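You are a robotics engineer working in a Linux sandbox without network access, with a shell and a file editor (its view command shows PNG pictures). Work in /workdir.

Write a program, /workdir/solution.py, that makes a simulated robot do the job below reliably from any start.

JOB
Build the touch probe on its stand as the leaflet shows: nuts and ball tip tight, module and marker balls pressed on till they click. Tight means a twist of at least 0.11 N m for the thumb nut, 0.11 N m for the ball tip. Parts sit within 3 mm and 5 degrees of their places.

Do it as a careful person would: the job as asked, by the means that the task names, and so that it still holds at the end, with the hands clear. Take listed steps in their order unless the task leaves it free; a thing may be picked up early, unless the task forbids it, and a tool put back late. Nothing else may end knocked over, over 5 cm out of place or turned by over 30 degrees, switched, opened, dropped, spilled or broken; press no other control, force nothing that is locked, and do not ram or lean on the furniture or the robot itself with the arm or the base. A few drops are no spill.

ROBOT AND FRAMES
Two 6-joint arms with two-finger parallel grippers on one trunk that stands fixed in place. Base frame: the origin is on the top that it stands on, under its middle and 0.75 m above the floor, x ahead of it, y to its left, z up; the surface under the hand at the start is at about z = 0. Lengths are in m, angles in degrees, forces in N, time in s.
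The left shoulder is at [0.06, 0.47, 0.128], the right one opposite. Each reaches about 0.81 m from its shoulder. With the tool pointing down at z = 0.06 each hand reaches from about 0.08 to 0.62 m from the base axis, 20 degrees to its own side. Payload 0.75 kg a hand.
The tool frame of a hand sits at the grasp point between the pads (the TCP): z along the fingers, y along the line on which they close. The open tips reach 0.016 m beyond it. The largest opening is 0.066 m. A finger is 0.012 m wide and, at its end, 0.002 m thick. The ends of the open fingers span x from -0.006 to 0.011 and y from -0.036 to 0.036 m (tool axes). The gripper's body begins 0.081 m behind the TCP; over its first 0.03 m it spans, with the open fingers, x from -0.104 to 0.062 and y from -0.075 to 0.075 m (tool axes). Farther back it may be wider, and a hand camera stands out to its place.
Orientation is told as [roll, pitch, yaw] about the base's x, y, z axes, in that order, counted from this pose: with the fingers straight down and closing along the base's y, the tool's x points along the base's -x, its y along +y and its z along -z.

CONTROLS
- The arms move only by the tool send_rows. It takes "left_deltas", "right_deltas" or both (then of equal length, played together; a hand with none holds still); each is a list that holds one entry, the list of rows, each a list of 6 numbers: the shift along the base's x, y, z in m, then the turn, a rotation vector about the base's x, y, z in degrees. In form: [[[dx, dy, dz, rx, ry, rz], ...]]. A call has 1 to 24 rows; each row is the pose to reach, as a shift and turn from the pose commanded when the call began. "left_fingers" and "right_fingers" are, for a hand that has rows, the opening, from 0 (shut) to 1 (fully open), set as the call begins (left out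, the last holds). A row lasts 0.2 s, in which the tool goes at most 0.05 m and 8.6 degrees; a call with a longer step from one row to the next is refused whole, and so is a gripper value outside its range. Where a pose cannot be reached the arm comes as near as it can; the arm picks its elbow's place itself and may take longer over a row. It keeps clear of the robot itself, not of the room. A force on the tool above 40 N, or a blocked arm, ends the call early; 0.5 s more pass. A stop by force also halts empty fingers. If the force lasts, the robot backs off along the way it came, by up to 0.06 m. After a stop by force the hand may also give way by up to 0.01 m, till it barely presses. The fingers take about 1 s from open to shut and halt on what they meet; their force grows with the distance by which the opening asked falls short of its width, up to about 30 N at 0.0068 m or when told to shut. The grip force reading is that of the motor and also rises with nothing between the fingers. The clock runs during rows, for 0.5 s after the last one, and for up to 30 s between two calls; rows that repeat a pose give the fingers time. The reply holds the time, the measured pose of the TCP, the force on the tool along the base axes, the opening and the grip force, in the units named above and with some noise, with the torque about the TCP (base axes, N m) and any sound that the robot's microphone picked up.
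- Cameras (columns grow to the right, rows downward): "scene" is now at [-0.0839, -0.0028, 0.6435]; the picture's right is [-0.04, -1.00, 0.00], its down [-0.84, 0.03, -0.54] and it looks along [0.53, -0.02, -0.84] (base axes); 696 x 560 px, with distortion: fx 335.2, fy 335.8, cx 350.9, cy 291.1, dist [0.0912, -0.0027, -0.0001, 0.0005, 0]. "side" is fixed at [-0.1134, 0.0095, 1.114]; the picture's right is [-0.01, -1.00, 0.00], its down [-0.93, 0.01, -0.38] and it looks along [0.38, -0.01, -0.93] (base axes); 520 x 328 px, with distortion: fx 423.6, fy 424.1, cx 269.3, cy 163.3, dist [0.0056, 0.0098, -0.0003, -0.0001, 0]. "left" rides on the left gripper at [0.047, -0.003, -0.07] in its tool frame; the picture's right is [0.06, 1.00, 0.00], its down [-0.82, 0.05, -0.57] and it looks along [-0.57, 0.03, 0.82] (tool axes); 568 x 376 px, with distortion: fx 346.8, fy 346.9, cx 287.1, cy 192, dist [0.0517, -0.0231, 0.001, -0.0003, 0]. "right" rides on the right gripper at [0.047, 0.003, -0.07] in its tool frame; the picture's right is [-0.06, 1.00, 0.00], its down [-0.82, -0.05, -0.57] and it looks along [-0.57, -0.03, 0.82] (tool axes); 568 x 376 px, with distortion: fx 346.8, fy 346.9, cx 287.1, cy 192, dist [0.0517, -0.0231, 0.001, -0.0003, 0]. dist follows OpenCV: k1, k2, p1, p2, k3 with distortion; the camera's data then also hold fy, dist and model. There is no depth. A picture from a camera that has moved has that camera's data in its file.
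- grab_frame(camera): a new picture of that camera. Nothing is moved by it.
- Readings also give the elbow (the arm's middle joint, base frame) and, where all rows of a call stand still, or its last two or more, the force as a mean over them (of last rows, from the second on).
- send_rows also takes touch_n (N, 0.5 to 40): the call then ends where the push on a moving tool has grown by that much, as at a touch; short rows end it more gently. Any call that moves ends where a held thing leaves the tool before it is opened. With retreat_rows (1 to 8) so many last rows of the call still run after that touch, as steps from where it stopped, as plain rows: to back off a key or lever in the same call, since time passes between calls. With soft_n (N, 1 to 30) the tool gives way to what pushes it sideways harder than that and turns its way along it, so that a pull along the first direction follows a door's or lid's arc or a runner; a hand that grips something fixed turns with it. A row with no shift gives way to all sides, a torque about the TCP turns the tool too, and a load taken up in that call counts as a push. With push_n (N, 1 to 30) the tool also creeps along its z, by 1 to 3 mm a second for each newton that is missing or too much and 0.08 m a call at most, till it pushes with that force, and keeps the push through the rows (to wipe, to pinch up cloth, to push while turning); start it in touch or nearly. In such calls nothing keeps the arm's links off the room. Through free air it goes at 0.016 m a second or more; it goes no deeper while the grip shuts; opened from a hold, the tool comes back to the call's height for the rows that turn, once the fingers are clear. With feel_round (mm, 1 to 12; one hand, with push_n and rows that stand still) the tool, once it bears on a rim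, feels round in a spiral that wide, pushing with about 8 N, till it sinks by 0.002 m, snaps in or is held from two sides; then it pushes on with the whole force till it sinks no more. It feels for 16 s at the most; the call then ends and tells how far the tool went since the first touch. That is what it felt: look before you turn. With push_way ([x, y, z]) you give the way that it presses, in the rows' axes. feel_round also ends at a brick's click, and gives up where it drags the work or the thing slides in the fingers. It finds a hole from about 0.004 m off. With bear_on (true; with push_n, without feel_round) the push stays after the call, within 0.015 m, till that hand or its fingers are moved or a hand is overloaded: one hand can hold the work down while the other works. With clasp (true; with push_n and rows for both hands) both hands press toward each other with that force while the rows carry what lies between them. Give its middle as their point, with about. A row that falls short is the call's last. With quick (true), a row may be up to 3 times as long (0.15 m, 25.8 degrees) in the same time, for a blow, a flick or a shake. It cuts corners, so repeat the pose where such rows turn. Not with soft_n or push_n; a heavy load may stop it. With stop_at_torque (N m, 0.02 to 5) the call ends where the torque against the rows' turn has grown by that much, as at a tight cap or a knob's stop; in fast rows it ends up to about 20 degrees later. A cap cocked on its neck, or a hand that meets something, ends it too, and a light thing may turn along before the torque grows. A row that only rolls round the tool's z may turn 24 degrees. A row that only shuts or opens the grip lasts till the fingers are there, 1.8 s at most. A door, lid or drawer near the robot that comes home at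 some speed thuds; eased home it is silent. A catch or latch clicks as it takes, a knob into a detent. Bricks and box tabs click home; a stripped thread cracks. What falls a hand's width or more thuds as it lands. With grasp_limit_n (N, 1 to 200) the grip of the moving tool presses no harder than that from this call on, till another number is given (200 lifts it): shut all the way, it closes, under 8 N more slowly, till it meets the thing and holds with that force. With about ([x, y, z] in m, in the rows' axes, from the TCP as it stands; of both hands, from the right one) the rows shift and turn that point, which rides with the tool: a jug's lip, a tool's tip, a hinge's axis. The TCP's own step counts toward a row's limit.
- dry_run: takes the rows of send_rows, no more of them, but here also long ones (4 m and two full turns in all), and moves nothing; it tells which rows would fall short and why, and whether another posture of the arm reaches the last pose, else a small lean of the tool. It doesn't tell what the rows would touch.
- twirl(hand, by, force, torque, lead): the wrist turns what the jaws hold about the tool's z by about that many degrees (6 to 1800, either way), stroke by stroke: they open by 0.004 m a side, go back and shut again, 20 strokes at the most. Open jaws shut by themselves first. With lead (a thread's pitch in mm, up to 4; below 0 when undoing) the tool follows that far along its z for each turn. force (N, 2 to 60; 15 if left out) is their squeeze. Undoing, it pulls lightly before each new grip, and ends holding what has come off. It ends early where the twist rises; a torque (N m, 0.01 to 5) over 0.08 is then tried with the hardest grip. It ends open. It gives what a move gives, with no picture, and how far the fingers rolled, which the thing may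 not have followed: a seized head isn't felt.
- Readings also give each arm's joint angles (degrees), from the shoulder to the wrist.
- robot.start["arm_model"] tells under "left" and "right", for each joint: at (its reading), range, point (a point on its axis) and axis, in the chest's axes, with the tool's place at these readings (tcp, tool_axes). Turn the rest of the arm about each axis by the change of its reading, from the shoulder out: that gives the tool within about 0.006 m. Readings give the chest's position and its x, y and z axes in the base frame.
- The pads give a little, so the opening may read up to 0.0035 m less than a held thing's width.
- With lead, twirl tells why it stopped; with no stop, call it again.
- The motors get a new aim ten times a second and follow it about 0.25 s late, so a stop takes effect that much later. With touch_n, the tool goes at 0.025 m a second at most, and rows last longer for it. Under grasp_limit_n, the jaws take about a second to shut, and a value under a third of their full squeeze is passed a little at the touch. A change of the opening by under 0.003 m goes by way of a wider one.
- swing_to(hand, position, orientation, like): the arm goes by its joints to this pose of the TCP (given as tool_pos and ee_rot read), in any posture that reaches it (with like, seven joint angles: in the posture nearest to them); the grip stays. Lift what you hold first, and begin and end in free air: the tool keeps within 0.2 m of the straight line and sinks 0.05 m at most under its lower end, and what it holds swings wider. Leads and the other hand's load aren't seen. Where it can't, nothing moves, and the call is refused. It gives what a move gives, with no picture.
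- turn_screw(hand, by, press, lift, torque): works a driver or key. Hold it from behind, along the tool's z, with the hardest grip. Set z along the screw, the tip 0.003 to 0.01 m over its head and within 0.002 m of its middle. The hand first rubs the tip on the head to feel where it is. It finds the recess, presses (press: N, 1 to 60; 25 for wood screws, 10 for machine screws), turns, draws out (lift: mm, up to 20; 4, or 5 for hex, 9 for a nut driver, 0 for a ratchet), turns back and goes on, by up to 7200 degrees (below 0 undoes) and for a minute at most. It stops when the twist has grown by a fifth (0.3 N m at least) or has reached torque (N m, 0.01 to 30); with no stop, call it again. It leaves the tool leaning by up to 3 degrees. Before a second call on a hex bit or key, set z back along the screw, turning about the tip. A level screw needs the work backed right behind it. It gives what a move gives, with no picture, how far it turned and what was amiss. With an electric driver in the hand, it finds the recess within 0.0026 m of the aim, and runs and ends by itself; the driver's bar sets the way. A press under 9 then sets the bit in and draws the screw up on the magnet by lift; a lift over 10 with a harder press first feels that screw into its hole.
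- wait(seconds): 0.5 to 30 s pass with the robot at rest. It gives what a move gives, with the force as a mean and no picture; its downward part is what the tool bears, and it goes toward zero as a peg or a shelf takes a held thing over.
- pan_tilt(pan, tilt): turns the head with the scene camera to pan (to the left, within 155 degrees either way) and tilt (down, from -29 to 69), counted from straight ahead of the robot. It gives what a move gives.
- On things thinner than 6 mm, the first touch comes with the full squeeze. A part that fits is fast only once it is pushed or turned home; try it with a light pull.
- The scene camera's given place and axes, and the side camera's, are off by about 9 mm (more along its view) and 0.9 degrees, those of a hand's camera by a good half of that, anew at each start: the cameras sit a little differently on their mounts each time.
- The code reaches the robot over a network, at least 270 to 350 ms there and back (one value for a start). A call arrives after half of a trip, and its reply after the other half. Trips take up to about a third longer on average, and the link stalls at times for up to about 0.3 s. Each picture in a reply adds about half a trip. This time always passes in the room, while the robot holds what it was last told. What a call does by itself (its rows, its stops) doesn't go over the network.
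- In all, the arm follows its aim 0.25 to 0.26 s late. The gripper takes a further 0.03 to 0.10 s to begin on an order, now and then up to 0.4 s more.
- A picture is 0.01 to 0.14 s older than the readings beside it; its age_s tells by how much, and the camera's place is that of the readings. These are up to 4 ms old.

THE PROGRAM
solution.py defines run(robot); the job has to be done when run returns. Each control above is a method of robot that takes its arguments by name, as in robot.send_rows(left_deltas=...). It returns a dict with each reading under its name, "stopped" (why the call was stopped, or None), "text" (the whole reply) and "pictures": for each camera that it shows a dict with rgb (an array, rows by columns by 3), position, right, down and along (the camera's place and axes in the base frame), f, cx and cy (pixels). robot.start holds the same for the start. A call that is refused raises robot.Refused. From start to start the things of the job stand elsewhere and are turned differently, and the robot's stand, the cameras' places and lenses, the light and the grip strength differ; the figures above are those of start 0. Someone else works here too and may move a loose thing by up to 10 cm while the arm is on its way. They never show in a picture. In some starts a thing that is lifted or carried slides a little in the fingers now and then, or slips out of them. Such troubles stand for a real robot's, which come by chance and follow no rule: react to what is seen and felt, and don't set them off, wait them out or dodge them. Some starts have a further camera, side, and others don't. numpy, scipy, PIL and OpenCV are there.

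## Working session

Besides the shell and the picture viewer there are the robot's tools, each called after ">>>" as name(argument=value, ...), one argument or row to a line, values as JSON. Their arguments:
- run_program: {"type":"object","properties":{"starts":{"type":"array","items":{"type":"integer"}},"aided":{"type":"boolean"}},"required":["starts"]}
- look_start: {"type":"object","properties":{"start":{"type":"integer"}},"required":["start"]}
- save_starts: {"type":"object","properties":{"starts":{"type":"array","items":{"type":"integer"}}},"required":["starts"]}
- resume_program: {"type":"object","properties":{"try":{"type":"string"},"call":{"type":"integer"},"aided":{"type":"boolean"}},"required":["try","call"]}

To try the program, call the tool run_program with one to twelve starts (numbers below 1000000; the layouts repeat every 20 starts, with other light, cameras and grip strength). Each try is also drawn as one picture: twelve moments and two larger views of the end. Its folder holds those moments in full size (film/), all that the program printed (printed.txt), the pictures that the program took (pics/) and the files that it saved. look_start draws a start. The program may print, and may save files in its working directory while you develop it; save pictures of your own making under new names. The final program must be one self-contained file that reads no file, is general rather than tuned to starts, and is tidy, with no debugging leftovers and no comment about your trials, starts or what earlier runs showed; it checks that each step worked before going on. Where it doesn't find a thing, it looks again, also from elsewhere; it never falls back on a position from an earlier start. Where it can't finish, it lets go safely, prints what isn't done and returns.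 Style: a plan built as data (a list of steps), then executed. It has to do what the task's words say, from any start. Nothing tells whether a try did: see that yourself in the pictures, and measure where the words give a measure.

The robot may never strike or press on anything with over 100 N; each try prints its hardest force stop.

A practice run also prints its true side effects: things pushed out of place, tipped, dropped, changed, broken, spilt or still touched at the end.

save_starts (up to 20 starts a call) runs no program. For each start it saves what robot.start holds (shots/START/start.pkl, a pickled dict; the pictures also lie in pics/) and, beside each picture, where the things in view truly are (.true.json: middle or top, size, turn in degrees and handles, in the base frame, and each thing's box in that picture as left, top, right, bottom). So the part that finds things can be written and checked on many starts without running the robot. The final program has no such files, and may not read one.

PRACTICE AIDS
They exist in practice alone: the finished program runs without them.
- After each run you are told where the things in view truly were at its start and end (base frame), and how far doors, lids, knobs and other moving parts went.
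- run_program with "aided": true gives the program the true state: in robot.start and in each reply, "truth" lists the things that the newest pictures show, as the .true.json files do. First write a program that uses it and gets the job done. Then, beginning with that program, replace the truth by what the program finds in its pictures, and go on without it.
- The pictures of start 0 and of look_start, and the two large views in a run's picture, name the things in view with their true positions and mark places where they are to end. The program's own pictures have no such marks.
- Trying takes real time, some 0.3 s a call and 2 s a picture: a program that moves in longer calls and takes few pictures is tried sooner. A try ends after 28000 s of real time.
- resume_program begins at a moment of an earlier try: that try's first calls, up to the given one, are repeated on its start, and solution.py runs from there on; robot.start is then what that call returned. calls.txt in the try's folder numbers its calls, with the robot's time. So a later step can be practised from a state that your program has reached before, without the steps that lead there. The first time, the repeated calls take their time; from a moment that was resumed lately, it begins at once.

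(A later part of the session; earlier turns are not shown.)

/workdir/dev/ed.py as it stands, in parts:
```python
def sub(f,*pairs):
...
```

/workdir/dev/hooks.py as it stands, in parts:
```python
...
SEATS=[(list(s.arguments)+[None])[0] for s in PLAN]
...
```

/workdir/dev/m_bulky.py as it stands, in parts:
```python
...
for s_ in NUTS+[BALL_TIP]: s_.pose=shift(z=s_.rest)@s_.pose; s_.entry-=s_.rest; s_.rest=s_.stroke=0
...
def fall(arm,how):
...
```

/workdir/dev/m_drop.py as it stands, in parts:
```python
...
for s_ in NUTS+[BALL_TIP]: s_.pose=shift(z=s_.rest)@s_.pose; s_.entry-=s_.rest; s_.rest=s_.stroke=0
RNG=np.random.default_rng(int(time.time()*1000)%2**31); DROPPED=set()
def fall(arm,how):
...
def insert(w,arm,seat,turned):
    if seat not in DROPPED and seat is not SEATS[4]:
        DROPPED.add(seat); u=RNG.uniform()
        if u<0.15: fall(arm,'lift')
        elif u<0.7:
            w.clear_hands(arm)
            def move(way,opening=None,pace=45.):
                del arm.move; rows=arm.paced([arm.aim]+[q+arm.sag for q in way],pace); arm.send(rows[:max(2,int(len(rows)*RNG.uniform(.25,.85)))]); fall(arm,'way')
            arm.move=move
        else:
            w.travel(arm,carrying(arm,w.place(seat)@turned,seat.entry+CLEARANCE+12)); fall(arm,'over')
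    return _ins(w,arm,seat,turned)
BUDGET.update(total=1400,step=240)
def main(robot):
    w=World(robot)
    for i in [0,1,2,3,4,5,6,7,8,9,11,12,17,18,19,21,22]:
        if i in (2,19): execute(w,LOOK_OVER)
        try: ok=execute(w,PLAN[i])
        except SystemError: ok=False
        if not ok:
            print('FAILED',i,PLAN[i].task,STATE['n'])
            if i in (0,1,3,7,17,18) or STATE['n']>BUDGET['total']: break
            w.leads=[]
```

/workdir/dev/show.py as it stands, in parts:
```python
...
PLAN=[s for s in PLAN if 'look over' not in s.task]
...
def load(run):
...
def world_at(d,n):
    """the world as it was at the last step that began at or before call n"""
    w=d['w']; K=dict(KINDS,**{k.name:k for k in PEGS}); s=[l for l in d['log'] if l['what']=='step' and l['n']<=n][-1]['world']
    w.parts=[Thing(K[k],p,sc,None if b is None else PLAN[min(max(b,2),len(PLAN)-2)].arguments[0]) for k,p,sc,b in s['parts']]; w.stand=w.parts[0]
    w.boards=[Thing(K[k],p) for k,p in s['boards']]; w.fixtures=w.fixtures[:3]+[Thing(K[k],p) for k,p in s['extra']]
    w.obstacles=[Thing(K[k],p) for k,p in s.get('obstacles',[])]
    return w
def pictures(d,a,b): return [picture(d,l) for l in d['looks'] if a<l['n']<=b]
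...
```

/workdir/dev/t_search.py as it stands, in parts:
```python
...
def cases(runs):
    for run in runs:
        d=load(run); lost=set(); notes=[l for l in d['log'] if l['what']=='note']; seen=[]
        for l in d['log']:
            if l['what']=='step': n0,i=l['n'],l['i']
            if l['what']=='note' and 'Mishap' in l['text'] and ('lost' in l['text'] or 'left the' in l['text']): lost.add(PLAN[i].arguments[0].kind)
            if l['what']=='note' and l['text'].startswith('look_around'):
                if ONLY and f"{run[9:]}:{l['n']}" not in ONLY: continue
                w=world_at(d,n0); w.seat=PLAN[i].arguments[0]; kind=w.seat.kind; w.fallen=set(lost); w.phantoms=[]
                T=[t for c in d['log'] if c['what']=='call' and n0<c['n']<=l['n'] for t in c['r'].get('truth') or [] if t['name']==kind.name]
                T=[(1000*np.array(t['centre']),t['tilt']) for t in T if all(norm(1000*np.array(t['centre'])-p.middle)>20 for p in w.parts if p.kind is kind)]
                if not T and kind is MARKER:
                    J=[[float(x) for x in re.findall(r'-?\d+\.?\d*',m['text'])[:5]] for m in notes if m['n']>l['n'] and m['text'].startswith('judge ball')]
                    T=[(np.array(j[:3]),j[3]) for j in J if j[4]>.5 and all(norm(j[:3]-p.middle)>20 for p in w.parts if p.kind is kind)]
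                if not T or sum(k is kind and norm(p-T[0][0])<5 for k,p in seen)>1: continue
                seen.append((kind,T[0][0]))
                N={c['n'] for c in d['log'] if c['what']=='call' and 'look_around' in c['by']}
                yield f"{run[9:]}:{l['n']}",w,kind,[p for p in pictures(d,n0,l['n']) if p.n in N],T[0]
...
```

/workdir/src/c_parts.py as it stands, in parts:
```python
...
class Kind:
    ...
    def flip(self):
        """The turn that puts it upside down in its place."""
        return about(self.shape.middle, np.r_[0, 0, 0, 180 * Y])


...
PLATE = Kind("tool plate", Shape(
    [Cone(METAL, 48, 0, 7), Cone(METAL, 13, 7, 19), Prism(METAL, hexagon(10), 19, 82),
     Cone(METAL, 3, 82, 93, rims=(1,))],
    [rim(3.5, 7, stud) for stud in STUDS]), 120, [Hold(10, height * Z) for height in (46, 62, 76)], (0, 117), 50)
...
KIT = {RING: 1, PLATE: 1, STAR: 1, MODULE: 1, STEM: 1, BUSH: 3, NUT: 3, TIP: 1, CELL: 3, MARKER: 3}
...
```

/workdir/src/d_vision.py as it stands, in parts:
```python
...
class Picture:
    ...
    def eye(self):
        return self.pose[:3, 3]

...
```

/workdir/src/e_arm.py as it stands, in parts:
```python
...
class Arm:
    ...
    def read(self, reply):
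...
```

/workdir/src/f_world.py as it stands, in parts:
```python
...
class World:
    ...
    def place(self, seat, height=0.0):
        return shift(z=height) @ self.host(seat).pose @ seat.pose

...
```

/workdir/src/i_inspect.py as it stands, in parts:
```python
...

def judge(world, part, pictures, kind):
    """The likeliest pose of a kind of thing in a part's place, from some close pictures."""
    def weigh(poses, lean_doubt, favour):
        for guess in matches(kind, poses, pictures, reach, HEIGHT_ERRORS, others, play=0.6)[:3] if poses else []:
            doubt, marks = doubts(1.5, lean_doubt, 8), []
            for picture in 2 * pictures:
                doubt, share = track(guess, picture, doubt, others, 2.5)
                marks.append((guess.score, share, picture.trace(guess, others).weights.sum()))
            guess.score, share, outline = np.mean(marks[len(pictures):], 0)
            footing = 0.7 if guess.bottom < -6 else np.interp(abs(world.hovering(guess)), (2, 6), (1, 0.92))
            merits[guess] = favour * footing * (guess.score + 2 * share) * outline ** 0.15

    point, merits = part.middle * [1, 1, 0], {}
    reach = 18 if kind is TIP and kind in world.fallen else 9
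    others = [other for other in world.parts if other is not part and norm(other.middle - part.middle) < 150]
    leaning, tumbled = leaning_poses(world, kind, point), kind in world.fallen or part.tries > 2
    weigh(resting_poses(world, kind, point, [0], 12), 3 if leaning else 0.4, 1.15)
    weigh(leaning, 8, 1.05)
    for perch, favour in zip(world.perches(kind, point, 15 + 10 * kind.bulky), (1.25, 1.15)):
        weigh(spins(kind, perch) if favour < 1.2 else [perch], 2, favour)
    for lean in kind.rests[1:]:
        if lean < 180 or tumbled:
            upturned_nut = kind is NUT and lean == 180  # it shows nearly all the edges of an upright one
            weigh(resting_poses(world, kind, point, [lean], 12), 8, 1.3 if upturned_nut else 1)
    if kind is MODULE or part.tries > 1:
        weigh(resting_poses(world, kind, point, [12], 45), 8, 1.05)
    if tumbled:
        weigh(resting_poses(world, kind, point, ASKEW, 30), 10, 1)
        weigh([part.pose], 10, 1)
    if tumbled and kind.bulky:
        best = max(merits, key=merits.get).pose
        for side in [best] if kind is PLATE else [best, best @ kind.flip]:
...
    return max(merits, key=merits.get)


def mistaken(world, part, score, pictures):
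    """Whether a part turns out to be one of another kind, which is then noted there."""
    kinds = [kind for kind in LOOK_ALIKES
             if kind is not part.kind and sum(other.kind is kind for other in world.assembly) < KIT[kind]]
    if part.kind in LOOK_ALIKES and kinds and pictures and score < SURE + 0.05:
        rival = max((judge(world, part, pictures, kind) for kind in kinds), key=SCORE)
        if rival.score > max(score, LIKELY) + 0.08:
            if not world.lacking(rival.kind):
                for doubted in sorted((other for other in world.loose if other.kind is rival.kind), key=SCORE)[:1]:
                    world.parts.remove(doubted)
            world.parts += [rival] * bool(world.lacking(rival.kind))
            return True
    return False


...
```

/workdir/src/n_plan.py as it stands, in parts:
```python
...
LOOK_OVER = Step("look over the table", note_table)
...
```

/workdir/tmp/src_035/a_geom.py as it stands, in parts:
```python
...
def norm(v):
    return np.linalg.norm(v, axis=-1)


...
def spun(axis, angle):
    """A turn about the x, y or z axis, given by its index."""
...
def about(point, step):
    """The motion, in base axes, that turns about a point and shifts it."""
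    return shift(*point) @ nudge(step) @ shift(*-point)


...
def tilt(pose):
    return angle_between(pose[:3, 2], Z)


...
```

```bash
cd /workdir && sleep 25; tr -d '\000' < tmp/o1.txt | cut -c1-150 | head -30
```

```text
492 [278.55   0.3  137.72] 0 0.61 True 17s | tilt 0 score 0.61 views 2 true (array([286.,  -9., 138.]), 0, 31.0)
496 [ 258.71 -456.94   32.18] 0 0.43 False 3s | tilt 0 score 0.43 views 2 true (array([ 261., -456.,   32.]), 0, 66.0)
532 [ 181.54 -143.17   10.53] 96 0.43 False 3s | tilt 0 score 0.32 views 2 true (array([ 183., -141.,   10.]), 96, 134.0)
548 [304.21  -8.64  86.3 ] 9 0.35 False 3s | tilt 151 score 0.33 views 2 true (array([ 183., -141.,   10.]), 96, 134.0)
572 [ 180.98 -142.98    9.97] 95 0.45 False 2s | tilt 94 score 0.29 views 2 true (array([ 183., -141.,   10.]), 96, 134.0)
471 [331.73 -50.08 136.69] 0 0.58 True 13s | tilt 0 score 0.58 views 2 true (array([337., -40., 138.]), 0, 151.0)
475 [ 278.57 -430.23   31.73] 0 0.55 False 2s | tilt 0 score 0.54 views 2 true (array([ 282., -429.,   32.]), 0, 76.0)
507 [370.7  -57.23  75.81] 117 0.3 False 3s | tilt 117 score 0.30 views 2 true (array([ 369., -209.,   10.]), 96, -9.0)
531 [ 366.99 -209.45    9.57] 97 0.51 False 2s | tilt 58 score 0.34 views 2 true (array([ 369., -209.,   10.]), 96, -9.0)
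704 [ 367.13 -209.63    9.54] 96 0.48 False 2s | tilt 96 score 0.49 views 2 true (array([ 369., -209.,   10.]), 96, -9.0)
650 [306.86 -60.89  72.13] 161 0.65 False 10s | tilt 160 score 0.65 views 2 true (array([297., -67.,  75.]), 19, -74.0)
685 [160.56 -11.95   5.81] 179 0.69 False 6s | tilt 179 score 0.69 views 2 true (array([153., -13.,   7.]), 180, 81.0)
724 [159.17 -24.57   6.1 ] 0 0.56 False 6s | tilt 0 score 0.56 views 2 true (array([171., -18.,   7.]), 0, 141.0)
754 [ 357.85 -476.21   32.03] 0 0.56 False 1s | tilt 0 score 0.56 views 2 true (array([ 361., -479.,   32.]), 0, 177.0)
791 [326.74 -46.5  167.14] 1 0.59 True 2s | tilt 1 score 0.59 views 2 true (array([330., -49., 167.]), 0, -120.0)
ad cell [434. 132.   7.] 0 | [12.  7. -7.] 159 0.62 True 6s
108:1170 marker ball [ 235. -397.    7.] 84.0 | [1. 0. 2.] 84 0.47 True 4s
103:197 load cell [ 472. -145.    7.] 0 | [ 0.  4. -6.] 166 0.7 True 5s
103:245 load cell [ 546. -102.    7.] 0 | [-2.  3.  2.] 152 0.72 True 5s
```

```bash
cd /workdir && cat > tmp/t135.py <<'EOF'
import sys; sys.path.insert(0,'dev')
from show import *
import re,i_inspect,inspect as _i
src=open('src/i_inspect.py').read(); src=src[src.index('def judge'):src.index('def mistaken')].replace("** 0.15\n","** 0.15; RAW.append((tilt(guess.pose),merits[guess]/favour/footing,merits[guess]))\n")
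RAW=[]; exec(src)
k,m=map(int,sys.argv[1].split('/'))
for run in sorted(glob.glob('runs/03[145]*'))[::-1][k::m]:
    run=run[5:]; d=load(run); done=set(); seen=set()
    for l in d['log']:
        if l['what']=='step': n0=l['n']; i=l['i']
        if l['what']=='note' and l['text'].startswith(('judge star','judge ring')) and l['n'] not in done:
            done.add(l['n']); w=world_at(d,n0); kind=[k for k in KIT if k.name.split()[-1]==l['text'].split()[1]][0]; w.seat=PLAN[i].arguments[0]; w.fallen={kind}
            if kind not in seen: seen.add(kind); continue
            if float(re.findall(r'score ([\d.]+)',l['text'])[0])<.53: continue
            at=np.array([float(x) for x in re.findall(r'-?\d+\.?\d*',l['text'])[:3]]); P=pictures(d,n0,l['n'])[-2:]
            part=min([o for o in w.loose if o.kind is kind],key=lambda o:norm(o.middle-at)); part.tries=1; RAW.clear()
            r=judge(w,part,P,kind); R=np.array(RAW); u,f=R[R[:,0]<90].max(0),R[R[:,0]>90].max(0)
            print(kind.name[-4:],f'{f[1]/u[1]:.3f} {f[2]/u[2]:.3f}',run[-3:],l['n'],round(tilt(r.pose)),'true',l['text'].split('),')[-1],flush=True)
EOF
(timeout 400 python tmp/t135.py 0/2 > tmp/o3.txt 2>&1 &); timeout 400 python tmp/t135.py 1/2 > tmp/o4.txt; sleep 20; cat tmp/o3.txt tmp/o4.txt | sort | tr '\n' ';'
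```

```text
ring 0.898 0.814 124 228 6 true  6, 100.0);ring 0.899 0.828 192 301 24 true  24, -84.0);ring 0.900 0.828 203 205 23 true  23, -70.0);ring 0.903 0.831 136 234 25 true  25, -84.0);ring 0.906 0.828 189 253 5 true  5, -61.0);ring 0.908 0.829 183 210 6 true  6, -133.0);ring 0.911 0.839 203 237 26 true  26, -81.0);ring 0.913 0.834 209 239 0 true  0, -90.0);ring 0.914 0.836 206 206 12 true  12, 158.0);ring 0.916 0.837 186 206 5 true  5, -163.0);ring 0.917 0.772 214 228 0 true  0, 30.0);ring 0.919 0.841 200 211 14 true  14, -38.0);ring 0.920 0.847 200 242 24 true  24, 175.0);ring 0.921 0.841 203 173 6 true  6, -4.0);ring 0.929 0.780 198 236 0 true  0, -90.0);ring 0.930 0.849 206 175 0 true  0, -153.0);ring 0.931 0.850 214 191 0 true  0, 31.0);ring 0.932 0.786 218 181 0 true  0, -90.0);ring 0.937 0.855 209 190 0 true  0, -89.0);ring 0.941 0.859 203 259 0 true  0, 3.0);star 1.000 0.639 186 783 7 true  7, -92.0);star 1.002 0.836 209 484 0 true  0, 41.0);star 1.005 0.844 209 530 0 true  0, 150.0);star 1.006 0.846 200 492 0 true  0, 31.0);star 1.014 0.852 218 392 0 true  0, 150.0);star 1.017 0.650 136 1099 0 true  0, -73.0);star 1.017 0.855 189 895 0 true  0, 30.0);star 1.019 0.859 192 903 8 true  9, -131.0);star 1.020 0.652 218 344 0 true  0, -73.0);star 1.026 0.656 203 613 0 true  0, 47.0);star 1.026 0.862 214 505 0 true  0, -91.0);star 1.028 0.657 203 724 0 true  0, 141.0);star 1.035 0.662 214 460 0 true  0, -160.0);star 1.044 0.878 206 471 0 true  0, 151.0);star 1.116 1.069 203 685 179 true  180, 81.0);star 1.123 1.083 203 577 180 true  180, -121.0);star 1.131 1.090 136 1060 180 true  180, -40.0);star 1.200 0.915 136 1024 2 true  12, -157.0);star 1.263 1.146 203 650 160 true  19, -74.0);
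```

```bash
cd /workdir && python - <<'EOF'
import sys; sys.path.insert(0,'dev')
from ed import sub
sub('i_inspect.py',('''        best = max(merits, key=merits.get).pose
''','    return max(merits, key=merits.get)\n'),'''        for flip in [np.eye(4)] if kind is PLATE else [np.eye(4), kind.flip]:
            side = max(merits, key=merits.get).pose @ flip
            weigh([side @ spun(2, spin) for spin in range(0, kind.period, 4)], 3, 1.1 + 0.05 * side[2, 2])
''')
sub('c_parts.py','''        """The turn that puts it upside down in its place."""
        return about(self.shape.middle,''','''        """The turn that puts its main solid upside down in its place."""
        return about(self.shape.solids[0].corners.mean(0),''')
EOF
sed -e "s/glob.glob('runs\/03\[145\]\*')/glob.glob('runs\/035*203')+glob.glob('runs\/031*136')/; s/,'judge ring'//; s/,flush/,R[-6:],flush/" tmp/t135.py > tmp/t136.py; (python tmp/t136.py 0/2 > tmp/o3.txt &) ; python tmp/t136.py 1/2 | tr -d '\n' | sed 's/star/\n/g'; sleep 3; cat tmp/o3.txt| tr -d '\n' | sed 's/star/\n/g'
```

```text
 1.200 0.899 136 1024 2 true  12, -157.0) [[  2.28   3.46   3.98] [  4.04   3.18   3.66] [  4.09   3.28   3.6 ] [174.     3.53   3.41] [174.12   3.71   3.58] [173.88   3.57   3.45]]
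 1.131 1.093 136 1060 180 true  180, -40.0) [[179.69   5.89   6.18] [179.69   5.89   6.18] [179.67   5.89   6.19] [  0.28   5.21   5.65] [  0.08   5.15   5.55] [  0.31   5.21   5.66]]
 1.017 0.650 136 1099 0 true  0, -73.0) [[  0.15   6.04   6.94] [  0.12   6.03   6.94] [  0.19   6.04   6.95] [179.82   6.15   4.52] [179.82   6.15   4.52] [179.82   6.15   4.52]]
 1.123 1.083 203 577 180 true  180, -121.0) [[179.91   5.46   5.74] [179.78   5.45   5.72] [179.91   5.46   5.74] [  0.11   4.86   5.29] [  0.12   4.86   5.29] [  0.11   4.86   5.29]]
 1.026 0.656 203 613 0 true  0, 47.0) [[  0.32   5.87   6.75] [  0.39   5.88   6.76] [  0.26   5.84   6.72] [179.67   6.04   4.44] [179.67   6.04   4.44] [179.7    6.04   4.44]]
 1.006 0.931 203 650 19 true  19, -74.0) [[155.89   3.78   3.97] [160.13   5.34   5.55] [154.09   3.43   3.62] [ 19.45   5.31   5.96] [ 20.45   5.13   5.81] [ 19.59   5.31   5.96]]
 1.030 0.866 137 857 0 true  0, 150.0)ring 0.888 0.818 127 213 26 true  26, 37.0)
 1.026 0.862 127 1006 0 true  0, -90.0)
```

```bash
cd /workdir && sed -i 's/    reach = 18 if kind is TIP and kind in world.fallen else 9/    reach = 18 if kind in world.fallen and kind.shape.size > 20 else 9/' src/i_inspect.py && python tmp/t136.py 1/2 | tr -d '\n' | sed 's/star/\n/g' | cut -c1-60; echo; python - <<'EOF'
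s=open('/workdir/dev/m_drop.py').read()
s=s[:s.index('def main')].replace(s.split('\n')[1]+'\n','').replace("DROPPED=set()","DROPPED=[]").replace("if seat not in DROPPED and seat is not SEATS[4]:\n        DROPPED.add(seat)","if DROPPED.count(seat)<{5:1,6:1,12:1,13:1,19:2,21:1,22:1,23:1}.get(SEATS.index(seat),0):\n        DROPPED.append(seat)").replace("total=1400,step=240","total=1800,step=330")
open('/workdir/dev/m_small.py','w').write(s); print(s[:700])
EOF
python build.py && python dev/check.py; awk 'length>120{print FILENAME": "FNR": "length}' src/*.py; python build.py dev/m_small.py; rm -rf tmp/src_036; cp -r src tmp/src_036
```

```text
 1.060 0.890 136 1024 2 true  12, -157.0) [[  2.28   3.46   
 1.131 1.092 136 1060 180 true  180, -40.0) [[179.69   5.89 
 1.017 0.650 136 1099 0 true  0, -73.0) [[  0.15   6.04   6.

# every part is let fall once on its way; no screwing
RNG=np.random.default_rng(int(time.time()*1000)%2**31); DROPPED=[]
def fall(arm,how):
    note('!','FALL',how,load_pose(arm)[:3,3].round(0)); arm.set_fingers(arm.opening+5); arm.set_fingers(0)
_ins=insert
def insert(w,arm,seat,turned):
    if DROPPED.count(seat)<{5:1,6:1,12:1,13:1,19:2,21:1,22:1,23:1}.get(SEATS.index(seat),0):
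        DROPPED.append(seat); u=RNG.uniform()
        if u<0.15: fall(arm,'lift')
        elif u<0.7:
            w.clear_hands(arm)
            def move(way,opening=None,pace=45.):
                del arm.move; rows=arm.paced([arm.aim]+[q+arm.sag for q in way],pace); arm.send(rows[:max(2,int(len(rows)*RNG.uniform(.
2197 lines
undefined set()
2336 lines
```

>>> run_program(
  starts=[221,224,227,228,230,233],
  aided=true,
)

```text
start 221: the program ran to its end; ended at 3254 s after 1420 calls; force stops 0; side effects: none; picture: runs/036_start221/film.png
truly, at the start (base frame, m): sensor ring middle [0.452, 0.464, 0.012], turned 99.0 degrees; load cell middle [0.207, -0.245, 0.007], turned 116.0 degrees; load cell middle [0.514, -0.171, 0.007], turned 102.0 degrees; load cell middle [0.434, -0.408, 0.015], turned 78.0 degrees; tool plate middle [0.332, 0.167, 0.054], turned -150.0 degrees; spring bush middle [0.289, 0.055, 0.005], turned -85.0 degrees; spring bush middle [0.421, -0.192, 0.005], turned -159.0 degrees; spring bush middle [0.212, -0.434, 0.005], turned -84.0 degrees; probe stem middle [0.197, -0.524, 0.01], turned 121.0 degrees; marker star middle [0.236, 0.336, 0.015], turned 161.0 degrees; amplifier module middle [0.335, 0.054, 0.012], turned -28.0 degrees; thumb nut middle [0.398, -0.503, 0.016], turned 144.0 degrees; thumb nut middle [0.234, -0.072, 0.008], turned 23.0 degrees; thumb nut middle [0.34, -0.556, 0.008], turned -149.0 degrees; ball tip middle [0.589, -0.337, 0.024], turned 88.0 degrees; marker ball middle [0.261, -0.416, 0.02], turned -149.0 degrees
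truly, at the end (base frame, m): sensor ring middle [0.331, -0.05, 0.042], turned 30.0 degrees; load cell middle [0.347, -0.079, 0.05], turned 85.0 degrees; load cell middle [0.348, -0.02, 0.05], turned -153.0 degrees; load cell middle [0.296, -0.05, 0.05], turned 168.0 degrees; tool plate middle [0.33, -0.05, 0.103], turned -90.0 degrees; spring bush middle [0.366, -0.05, 0.069], turned -121.0 degrees; spring bush middle [0.312, -0.081, 0.069], turned -147.0 degrees; spring bush middle [0.312, -0.019, 0.069], turned -162.0 degrees; probe stem middle [0.331, -0.05, 0.103], turned 134.0 degrees; marker star middle [0.319, -0.05, 0.138], turned -91.0 degrees; amplifier module middle [0.33, -0.05, 0.042], turned -90.0 degrees; thumb nut middle [0.312, -0.019, 0.082], turned 96.0 degrees; thumb nut middle [0.366, -0.05, 0.081], turned 23.0 degrees; thumb nut middle [0.312, -0.081, 0.081], turned -79.0 degrees; ball tip middle [0.331, -0.05, 0.162], turned 79.0 degrees; marker ball middle [0.356, -0.007, 0.15], turned -139.0 degrees
real 3252 calls 2764

start 224: the program ran to its end; ended at 3330 s after 1400 calls; force stops 0; side effects: none; picture: runs/036_start224/film.png
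truly, at the start (base frame, m): sensor ring middle [0.417, 0.459, 0.011], turned -163.0 degrees; load cell middle [0.48, -0.024, 0.007], turned 141.0 degrees; load cell middle [0.414, -0.405, 0.015], turned -45.0 degrees; load cell middle [0.573, -0.345, 0.007], turned 84.0 degrees; tool plate middle [0.392, 0.182, 0.054], turned 78.0 degrees; spring bush middle [0.335, -0.391, 0.013], turned -151.0 degrees; spring bush middle [0.456, -0.433, 0.013], turned -18.0 degrees; spring bush middle [0.555, -0.406, 0.005], turned 20.0 degrees; probe stem middle [0.374, -0.569, 0.028], turned 98.0 degrees; marker star middle [0.242, 0.156, 0.016], turned 69.0 degrees; amplifier module middle [0.414, 0.088, 0.012], turned 9.0 degrees; thumb nut middle [0.466, -0.154, 0.008], turned -138.0 degrees; thumb nut middle [0.451, -0.529, 0.01], turned 0.0 degrees; thumb nut middle [0.244, -0.23, 0.008], turned -172.0 degrees; ball tip middle [0.385, -0.289, 0.032], turned 91.0 degrees; marker ball middle [0.515, -0.094, 0.012], turned 107.0 degrees
truly, at the end (base frame, m): sensor ring middle [0.329, -0.051, 0.042], turned 30.0 degrees; load cell middle [0.345, -0.022, 0.05], turned 170.0 degrees; load cell middle [0.346, -0.08, 0.05], turned 27.0 degrees; load cell middle [0.295, -0.052, 0.05], turned -103.0 degrees; tool plate middle [0.329, -0.05, 0.103], turned 30.0 degrees; spring bush middle [0.311, -0.019, 0.069], turned 101.0 degrees; spring bush middle [0.365, -0.05, 0.069], turned 132.0 degrees; spring bush middle [0.311, -0.081, 0.069], turned 79.0 degrees; probe stem middle [0.33, -0.05, 0.103], turned -162.0 degrees; marker star middle [0.335, -0.059, 0.138], turned 30.0 degrees; amplifier module middle [0.329, -0.05, 0.042], turned -88.0 degrees; thumb nut middle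 [0.311, -0.082, 0.081], turned 97.0 degrees; thumb nut middle [0.311, -0.019, 0.081], turned 107.0 degrees; thumb nut middle [0.365, -0.051, 0.081], turned 156.0 degrees; ball tip middle [0.33, -0.049, 0.162], turned -26.0 degrees; marker ball middle [0.279, -0.049, 0.15], turned 122.0 degrees
real 3372 calls 2802

start 227: the program ran to its end; ended at 3199 s after 1395 calls; force stops 0; side effects: none; picture: runs/036_start227/film.png
truly, at the start (base frame, m): sensor ring middle [0.283, 0.186, 0.014], turned 35.0 degrees; load cell middle [0.222, -0.445, 0.007], turned 7.0 degrees; load cell middle [0.435, -0.173, 0.007], turned -102.0 degrees; load cell middle [0.255, -0.364, 0.015], turned -85.0 degrees; tool plate middle [0.416, 0.412, 0.054], turned 11.0 degrees; spring bush middle [0.494, -0.261, 0.013], turned 134.0 degrees; spring bush middle [0.441, -0.393, 0.013], turned 12.0 degrees; spring bush middle [0.33, -0.26, 0.013], turned 86.0 degrees; probe stem middle [0.345, -0.507, 0.036], turned 95.0 degrees; marker star middle [0.241, 0.412, 0.015], turned -85.0 degrees; amplifier module middle [0.379, 0.28, 0.02], turned 130.0 degrees; thumb nut middle [0.204, -0.358, 0.008], turned 70.0 degrees; thumb nut middle [0.449, -0.443, 0.016], turned -43.0 degrees; thumb nut middle [0.525, -0.313, 0.01], turned -90.0 degrees; ball tip middle [0.348, -0.591, 0.024], turned -2.0 degrees; marker ball middle [0.199, -0.017, 0.012], turned 153.0 degrees
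truly, at the end (base frame, m): sensor ring middle [0.329, -0.05, 0.042], turned 150.0 degrees; load cell middle [0.347, -0.079, 0.05], turned -22.0 degrees; load cell middle [0.347, -0.02, 0.05], turned 168.0 degrees; load cell middle [0.296, -0.05, 0.05], turned 138.0 degrees; tool plate middle [0.33, -0.05, 0.103], turned 31.0 degrees; spring bush middle [0.366, -0.049, 0.069], turned -59.0 degrees; spring bush middle [0.312, -0.018, 0.069], turned -49.0 degrees; spring bush middle [0.312, -0.081, 0.069], turned 57.0 degrees; probe stem middle [0.331, -0.05, 0.103], turned -175.0 degrees; marker star middle [0.318, -0.05, 0.138], turned -90.0 degrees; amplifier module middle [0.33, -0.05, 0.042], turned 90.0 degrees; thumb nut middle [0.312, -0.019, 0.081], turned -44.0 degrees; thumb nut middle [0.366, -0.05, 0.081], turned -7.0 degrees; thumb nut middle [0.312, -0.081, 0.081], turned -132.0 degrees; ball tip middle [0.326, -0.059, 0.166], turned 132.0 degrees; marker ball middle [0.199, -0.017, 0.012], turned 153.0 degrees
BUDGET at screw on ball tip
halt
real 3565 calls 2633

start 228: the program ran to its end; ended at 4086 s after 1702 calls; force stops 0; side effects: none; picture: runs/036_start228/film.png
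truly, at the start (base frame, m): sensor ring middle [0.228, 0.467, 0.012], turned 18.0 degrees; load cell middle [0.527, 0.12, 0.007], turned -35.0 degrees; load cell middle [0.493, -0.105, 0.007], turned 139.0 degrees; load cell middle [0.244, -0.181, 0.015], turned -116.0 degrees; tool plate middle [0.417, 0.495, 0.054], turned 162.0 degrees; spring bush middle [0.309, 0.16, 0.005], turned -163.0 degrees; spring bush middle [0.487, 0.066, 0.005], turned -170.0 degrees; spring bush middle [0.547, -0.46, 0.005], turned 12.0 degrees; probe stem middle [0.208, -0.126, 0.028], turned 66.0 degrees; marker star middle [0.465, 0.235, 0.014], turned -82.0 degrees; amplifier module middle [0.323, 0.31, 0.021], turned -37.0 degrees; thumb nut middle [0.475, 0.013, 0.008], turned -44.0 degrees; thumb nut middle [0.357, -0.193, 0.016], turned 138.0 degrees; thumb nut middle [0.44, -0.385, 0.016], turned -167.0 degrees; ball tip middle [0.508, -0.346, 0.032], turned 167.0 degrees; marker ball middle [0.465, -0.328, 0.02], turned 119.0 degrees
truly, at the end (base frame, m): sensor ring middle [0.33, 0.05, 0.042], turned 29.0 degrees; load cell middle [0.296, 0.05, 0.05], turned -121.0 degrees; load cell middle [0.347, 0.079, 0.05], turned -116.0 degrees; load cell middle [0.346, 0.02, 0.05], turned 25.0 degrees; tool plate middle [0.331, 0.049, 0.103], turned 150.0 degrees; spring bush middle [0.367, 0.049, 0.069], turned 79.0 degrees; spring bush middle [0.313, 0.081, 0.069], turned -159.0 degrees; spring bush middle [0.313, 0.018, 0.069], turned 98.0 degrees; probe stem middle [0.33, 0.049, 0.103], turned 83.0 degrees; marker star middle [0.338, 0.039, 0.138], turned 36.0 degrees; amplifier module middle [0.331, 0.049, 0.042], turned -90.0 degrees; thumb nut middle [0.313,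 0.081, 0.081], turned 105.0 degrees; thumb nut middle [0.367, 0.049, 0.081], turned -21.0 degrees; thumb nut middle [0.312, 0.018, 0.081], turned -54.0 degrees; ball tip middle [0.331, 0.048, 0.162], turned -49.0 degrees; marker ball middle [0.29, 0.197, 0.012], turned -87.0 degrees
BUDGET at press on marker ball
halt
real 4037 calls 3434

start 230: the program ran to its end; ended at 3214 s after 1421 calls; force stops 0; side effects: none; picture: runs/036_start230/film.png
truly, at the start (base frame, m): sensor ring middle [0.436, 0.272, 0.014], turned -76.0 degrees; load cell middle [0.492, -0.584, 0.007], turned 23.0 degrees; load cell middle [0.436, -0.087, 0.007], turned -173.0 degrees; load cell middle [0.381, -0.511, 0.015], turned -64.0 degrees; tool plate middle [0.445, 0.13, 0.054], turned -107.0 degrees; spring bush middle [0.406, -0.232, 0.005], turned 143.0 degrees; spring bush middle [0.527, -0.018, 0.005], turned 165.0 degrees; spring bush middle [0.491, -0.323, 0.013], turned -94.0 degrees; probe stem middle [0.291, -0.449, 0.036], turned 143.0 degrees; marker star middle [0.258, 0.19, 0.015], turned 9.0 degrees; amplifier module middle [0.241, 0.281, 0.014], turned 48.0 degrees; thumb nut middle [0.485, -0.506, 0.016], turned -22.0 degrees; thumb nut middle [0.465, -0.031, 0.008], turned 70.0 degrees; thumb nut middle [0.258, -0.27, 0.016], turned -63.0 degrees; ball tip middle [0.274, -0.5, 0.032], turned 146.0 degrees; marker ball middle [0.202, -0.287, 0.012], turned -113.0 degrees
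truly, at the end (base frame, m): sensor ring middle [0.33, -0.05, 0.042], turned -89.0 degrees; load cell middle [0.297, -0.051, 0.05], turned 156.0 degrees; load cell middle [0.347, -0.02, 0.05], turned 98.0 degrees; load cell middle [0.347, -0.079, 0.05], turned 7.0 degrees; tool plate middle [0.33, -0.05, 0.103], turned 150.0 degrees; spring bush middle [0.312, -0.018, 0.069], turned 5.0 degrees; spring bush middle [0.312, -0.081, 0.069], turned -54.0 degrees; spring bush middle [0.366, -0.05, 0.069], turned 53.0 degrees; probe stem middle [0.33, -0.051, 0.103], turned -67.0 degrees; marker star middle [0.336, -0.04, 0.138], turned 149.0 degrees; amplifier module middle [0.33, -0.05, 0.042], turned -90.0 degrees; thumb nut middle [0.312, -0.081, 0.081], turned 159.0 degrees; thumb nut middle [0.366, -0.05, 0.081], turned 14.0 degrees; thumb nut middle [0.312, -0.019, 0.082], turned 176.0 degrees; ball tip middle [0.331, -0.05, 0.162], turned 36.0 degrees; marker ball middle [0.355, -0.094, 0.15], turned -92.0 degrees
real 3302 calls 2822

start 233: the program ran to its end; ended at 3486 s after 1453 calls; force stops 0; side effects: none; picture: runs/036_start233/film.png
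truly, at the start (base frame, m): sensor ring middle [0.345, 0.466, 0.014], turned -92.0 degrees; load cell middle [0.395, -0.331, 0.015], turned -2.0 degrees; load cell middle [0.514, -0.24, 0.007], turned 15.0 degrees; load cell middle [0.335, -0.089, 0.007], turned -176.0 degrees; tool plate middle [0.302, 0.189, 0.046], turned 72.0 degrees; spring bush middle [0.208, -0.463, 0.005], turned 82.0 degrees; spring bush middle [0.433, -0.191, 0.013], turned 175.0 degrees; spring bush middle [0.343, -0.332, 0.013], turned -107.0 degrees; probe stem middle [0.403, -0.378, 0.036], turned 58.0 degrees; marker star middle [0.154, 0.322, 0.011], turned 174.0 degrees; amplifier module middle [0.216, 0.488, 0.02], turned 9.0 degrees; thumb nut middle [0.492, -0.311, 0.008], turned -171.0 degrees; thumb nut middle [0.444, 0.101, 0.008], turned -105.0 degrees; thumb nut middle [0.374, -0.133, 0.01], turned 2.0 degrees; ball tip middle [0.484, -0.159, 0.024], turned 96.0 degrees; marker ball middle [0.155, -0.17, 0.012], turned -50.0 degrees
truly, at the end (base frame, m): sensor ring middle [0.282, 0.053, 0.042], turned 152.0 degrees; load cell middle [0.3, 0.024, 0.05], turned -3.0 degrees; load cell middle [0.298, 0.082, 0.05], turned -12.0 degrees; load cell middle [0.248, 0.051, 0.05], turned -151.0 degrees; tool plate middle [0.281, 0.053, 0.103], turned 32.0 degrees; spring bush middle [0.317, 0.055, 0.069], turned 33.0 degrees; spring bush middle [0.261, 0.083, 0.069], turned -32.0 degrees; spring bush middle [0.264, 0.021, 0.069], turned -105.0 degrees; probe stem middle [0.281, 0.053, 0.103], turned 179.0 degrees; marker star middle [0.288, 0.044, 0.138], turned 33.0 degrees; amplifier module middle [0.281, 0.053, 0.042], turned -87.0 degrees; thumb nut middle [0.317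, 0.054, 0.081], turned -5.0 degrees; thumb nut middle [0.264, 0.021, 0.081], turned -101.0 degrees; thumb nut middle [0.262, 0.083, 0.081], turned -143.0 degrees; ball tip middle [0.281, 0.053, 0.162], turned -21.0 degrees; marker ball middle [0.231, 0.051, 0.15], turned -61.0 degrees
real 3391 calls 2894
```

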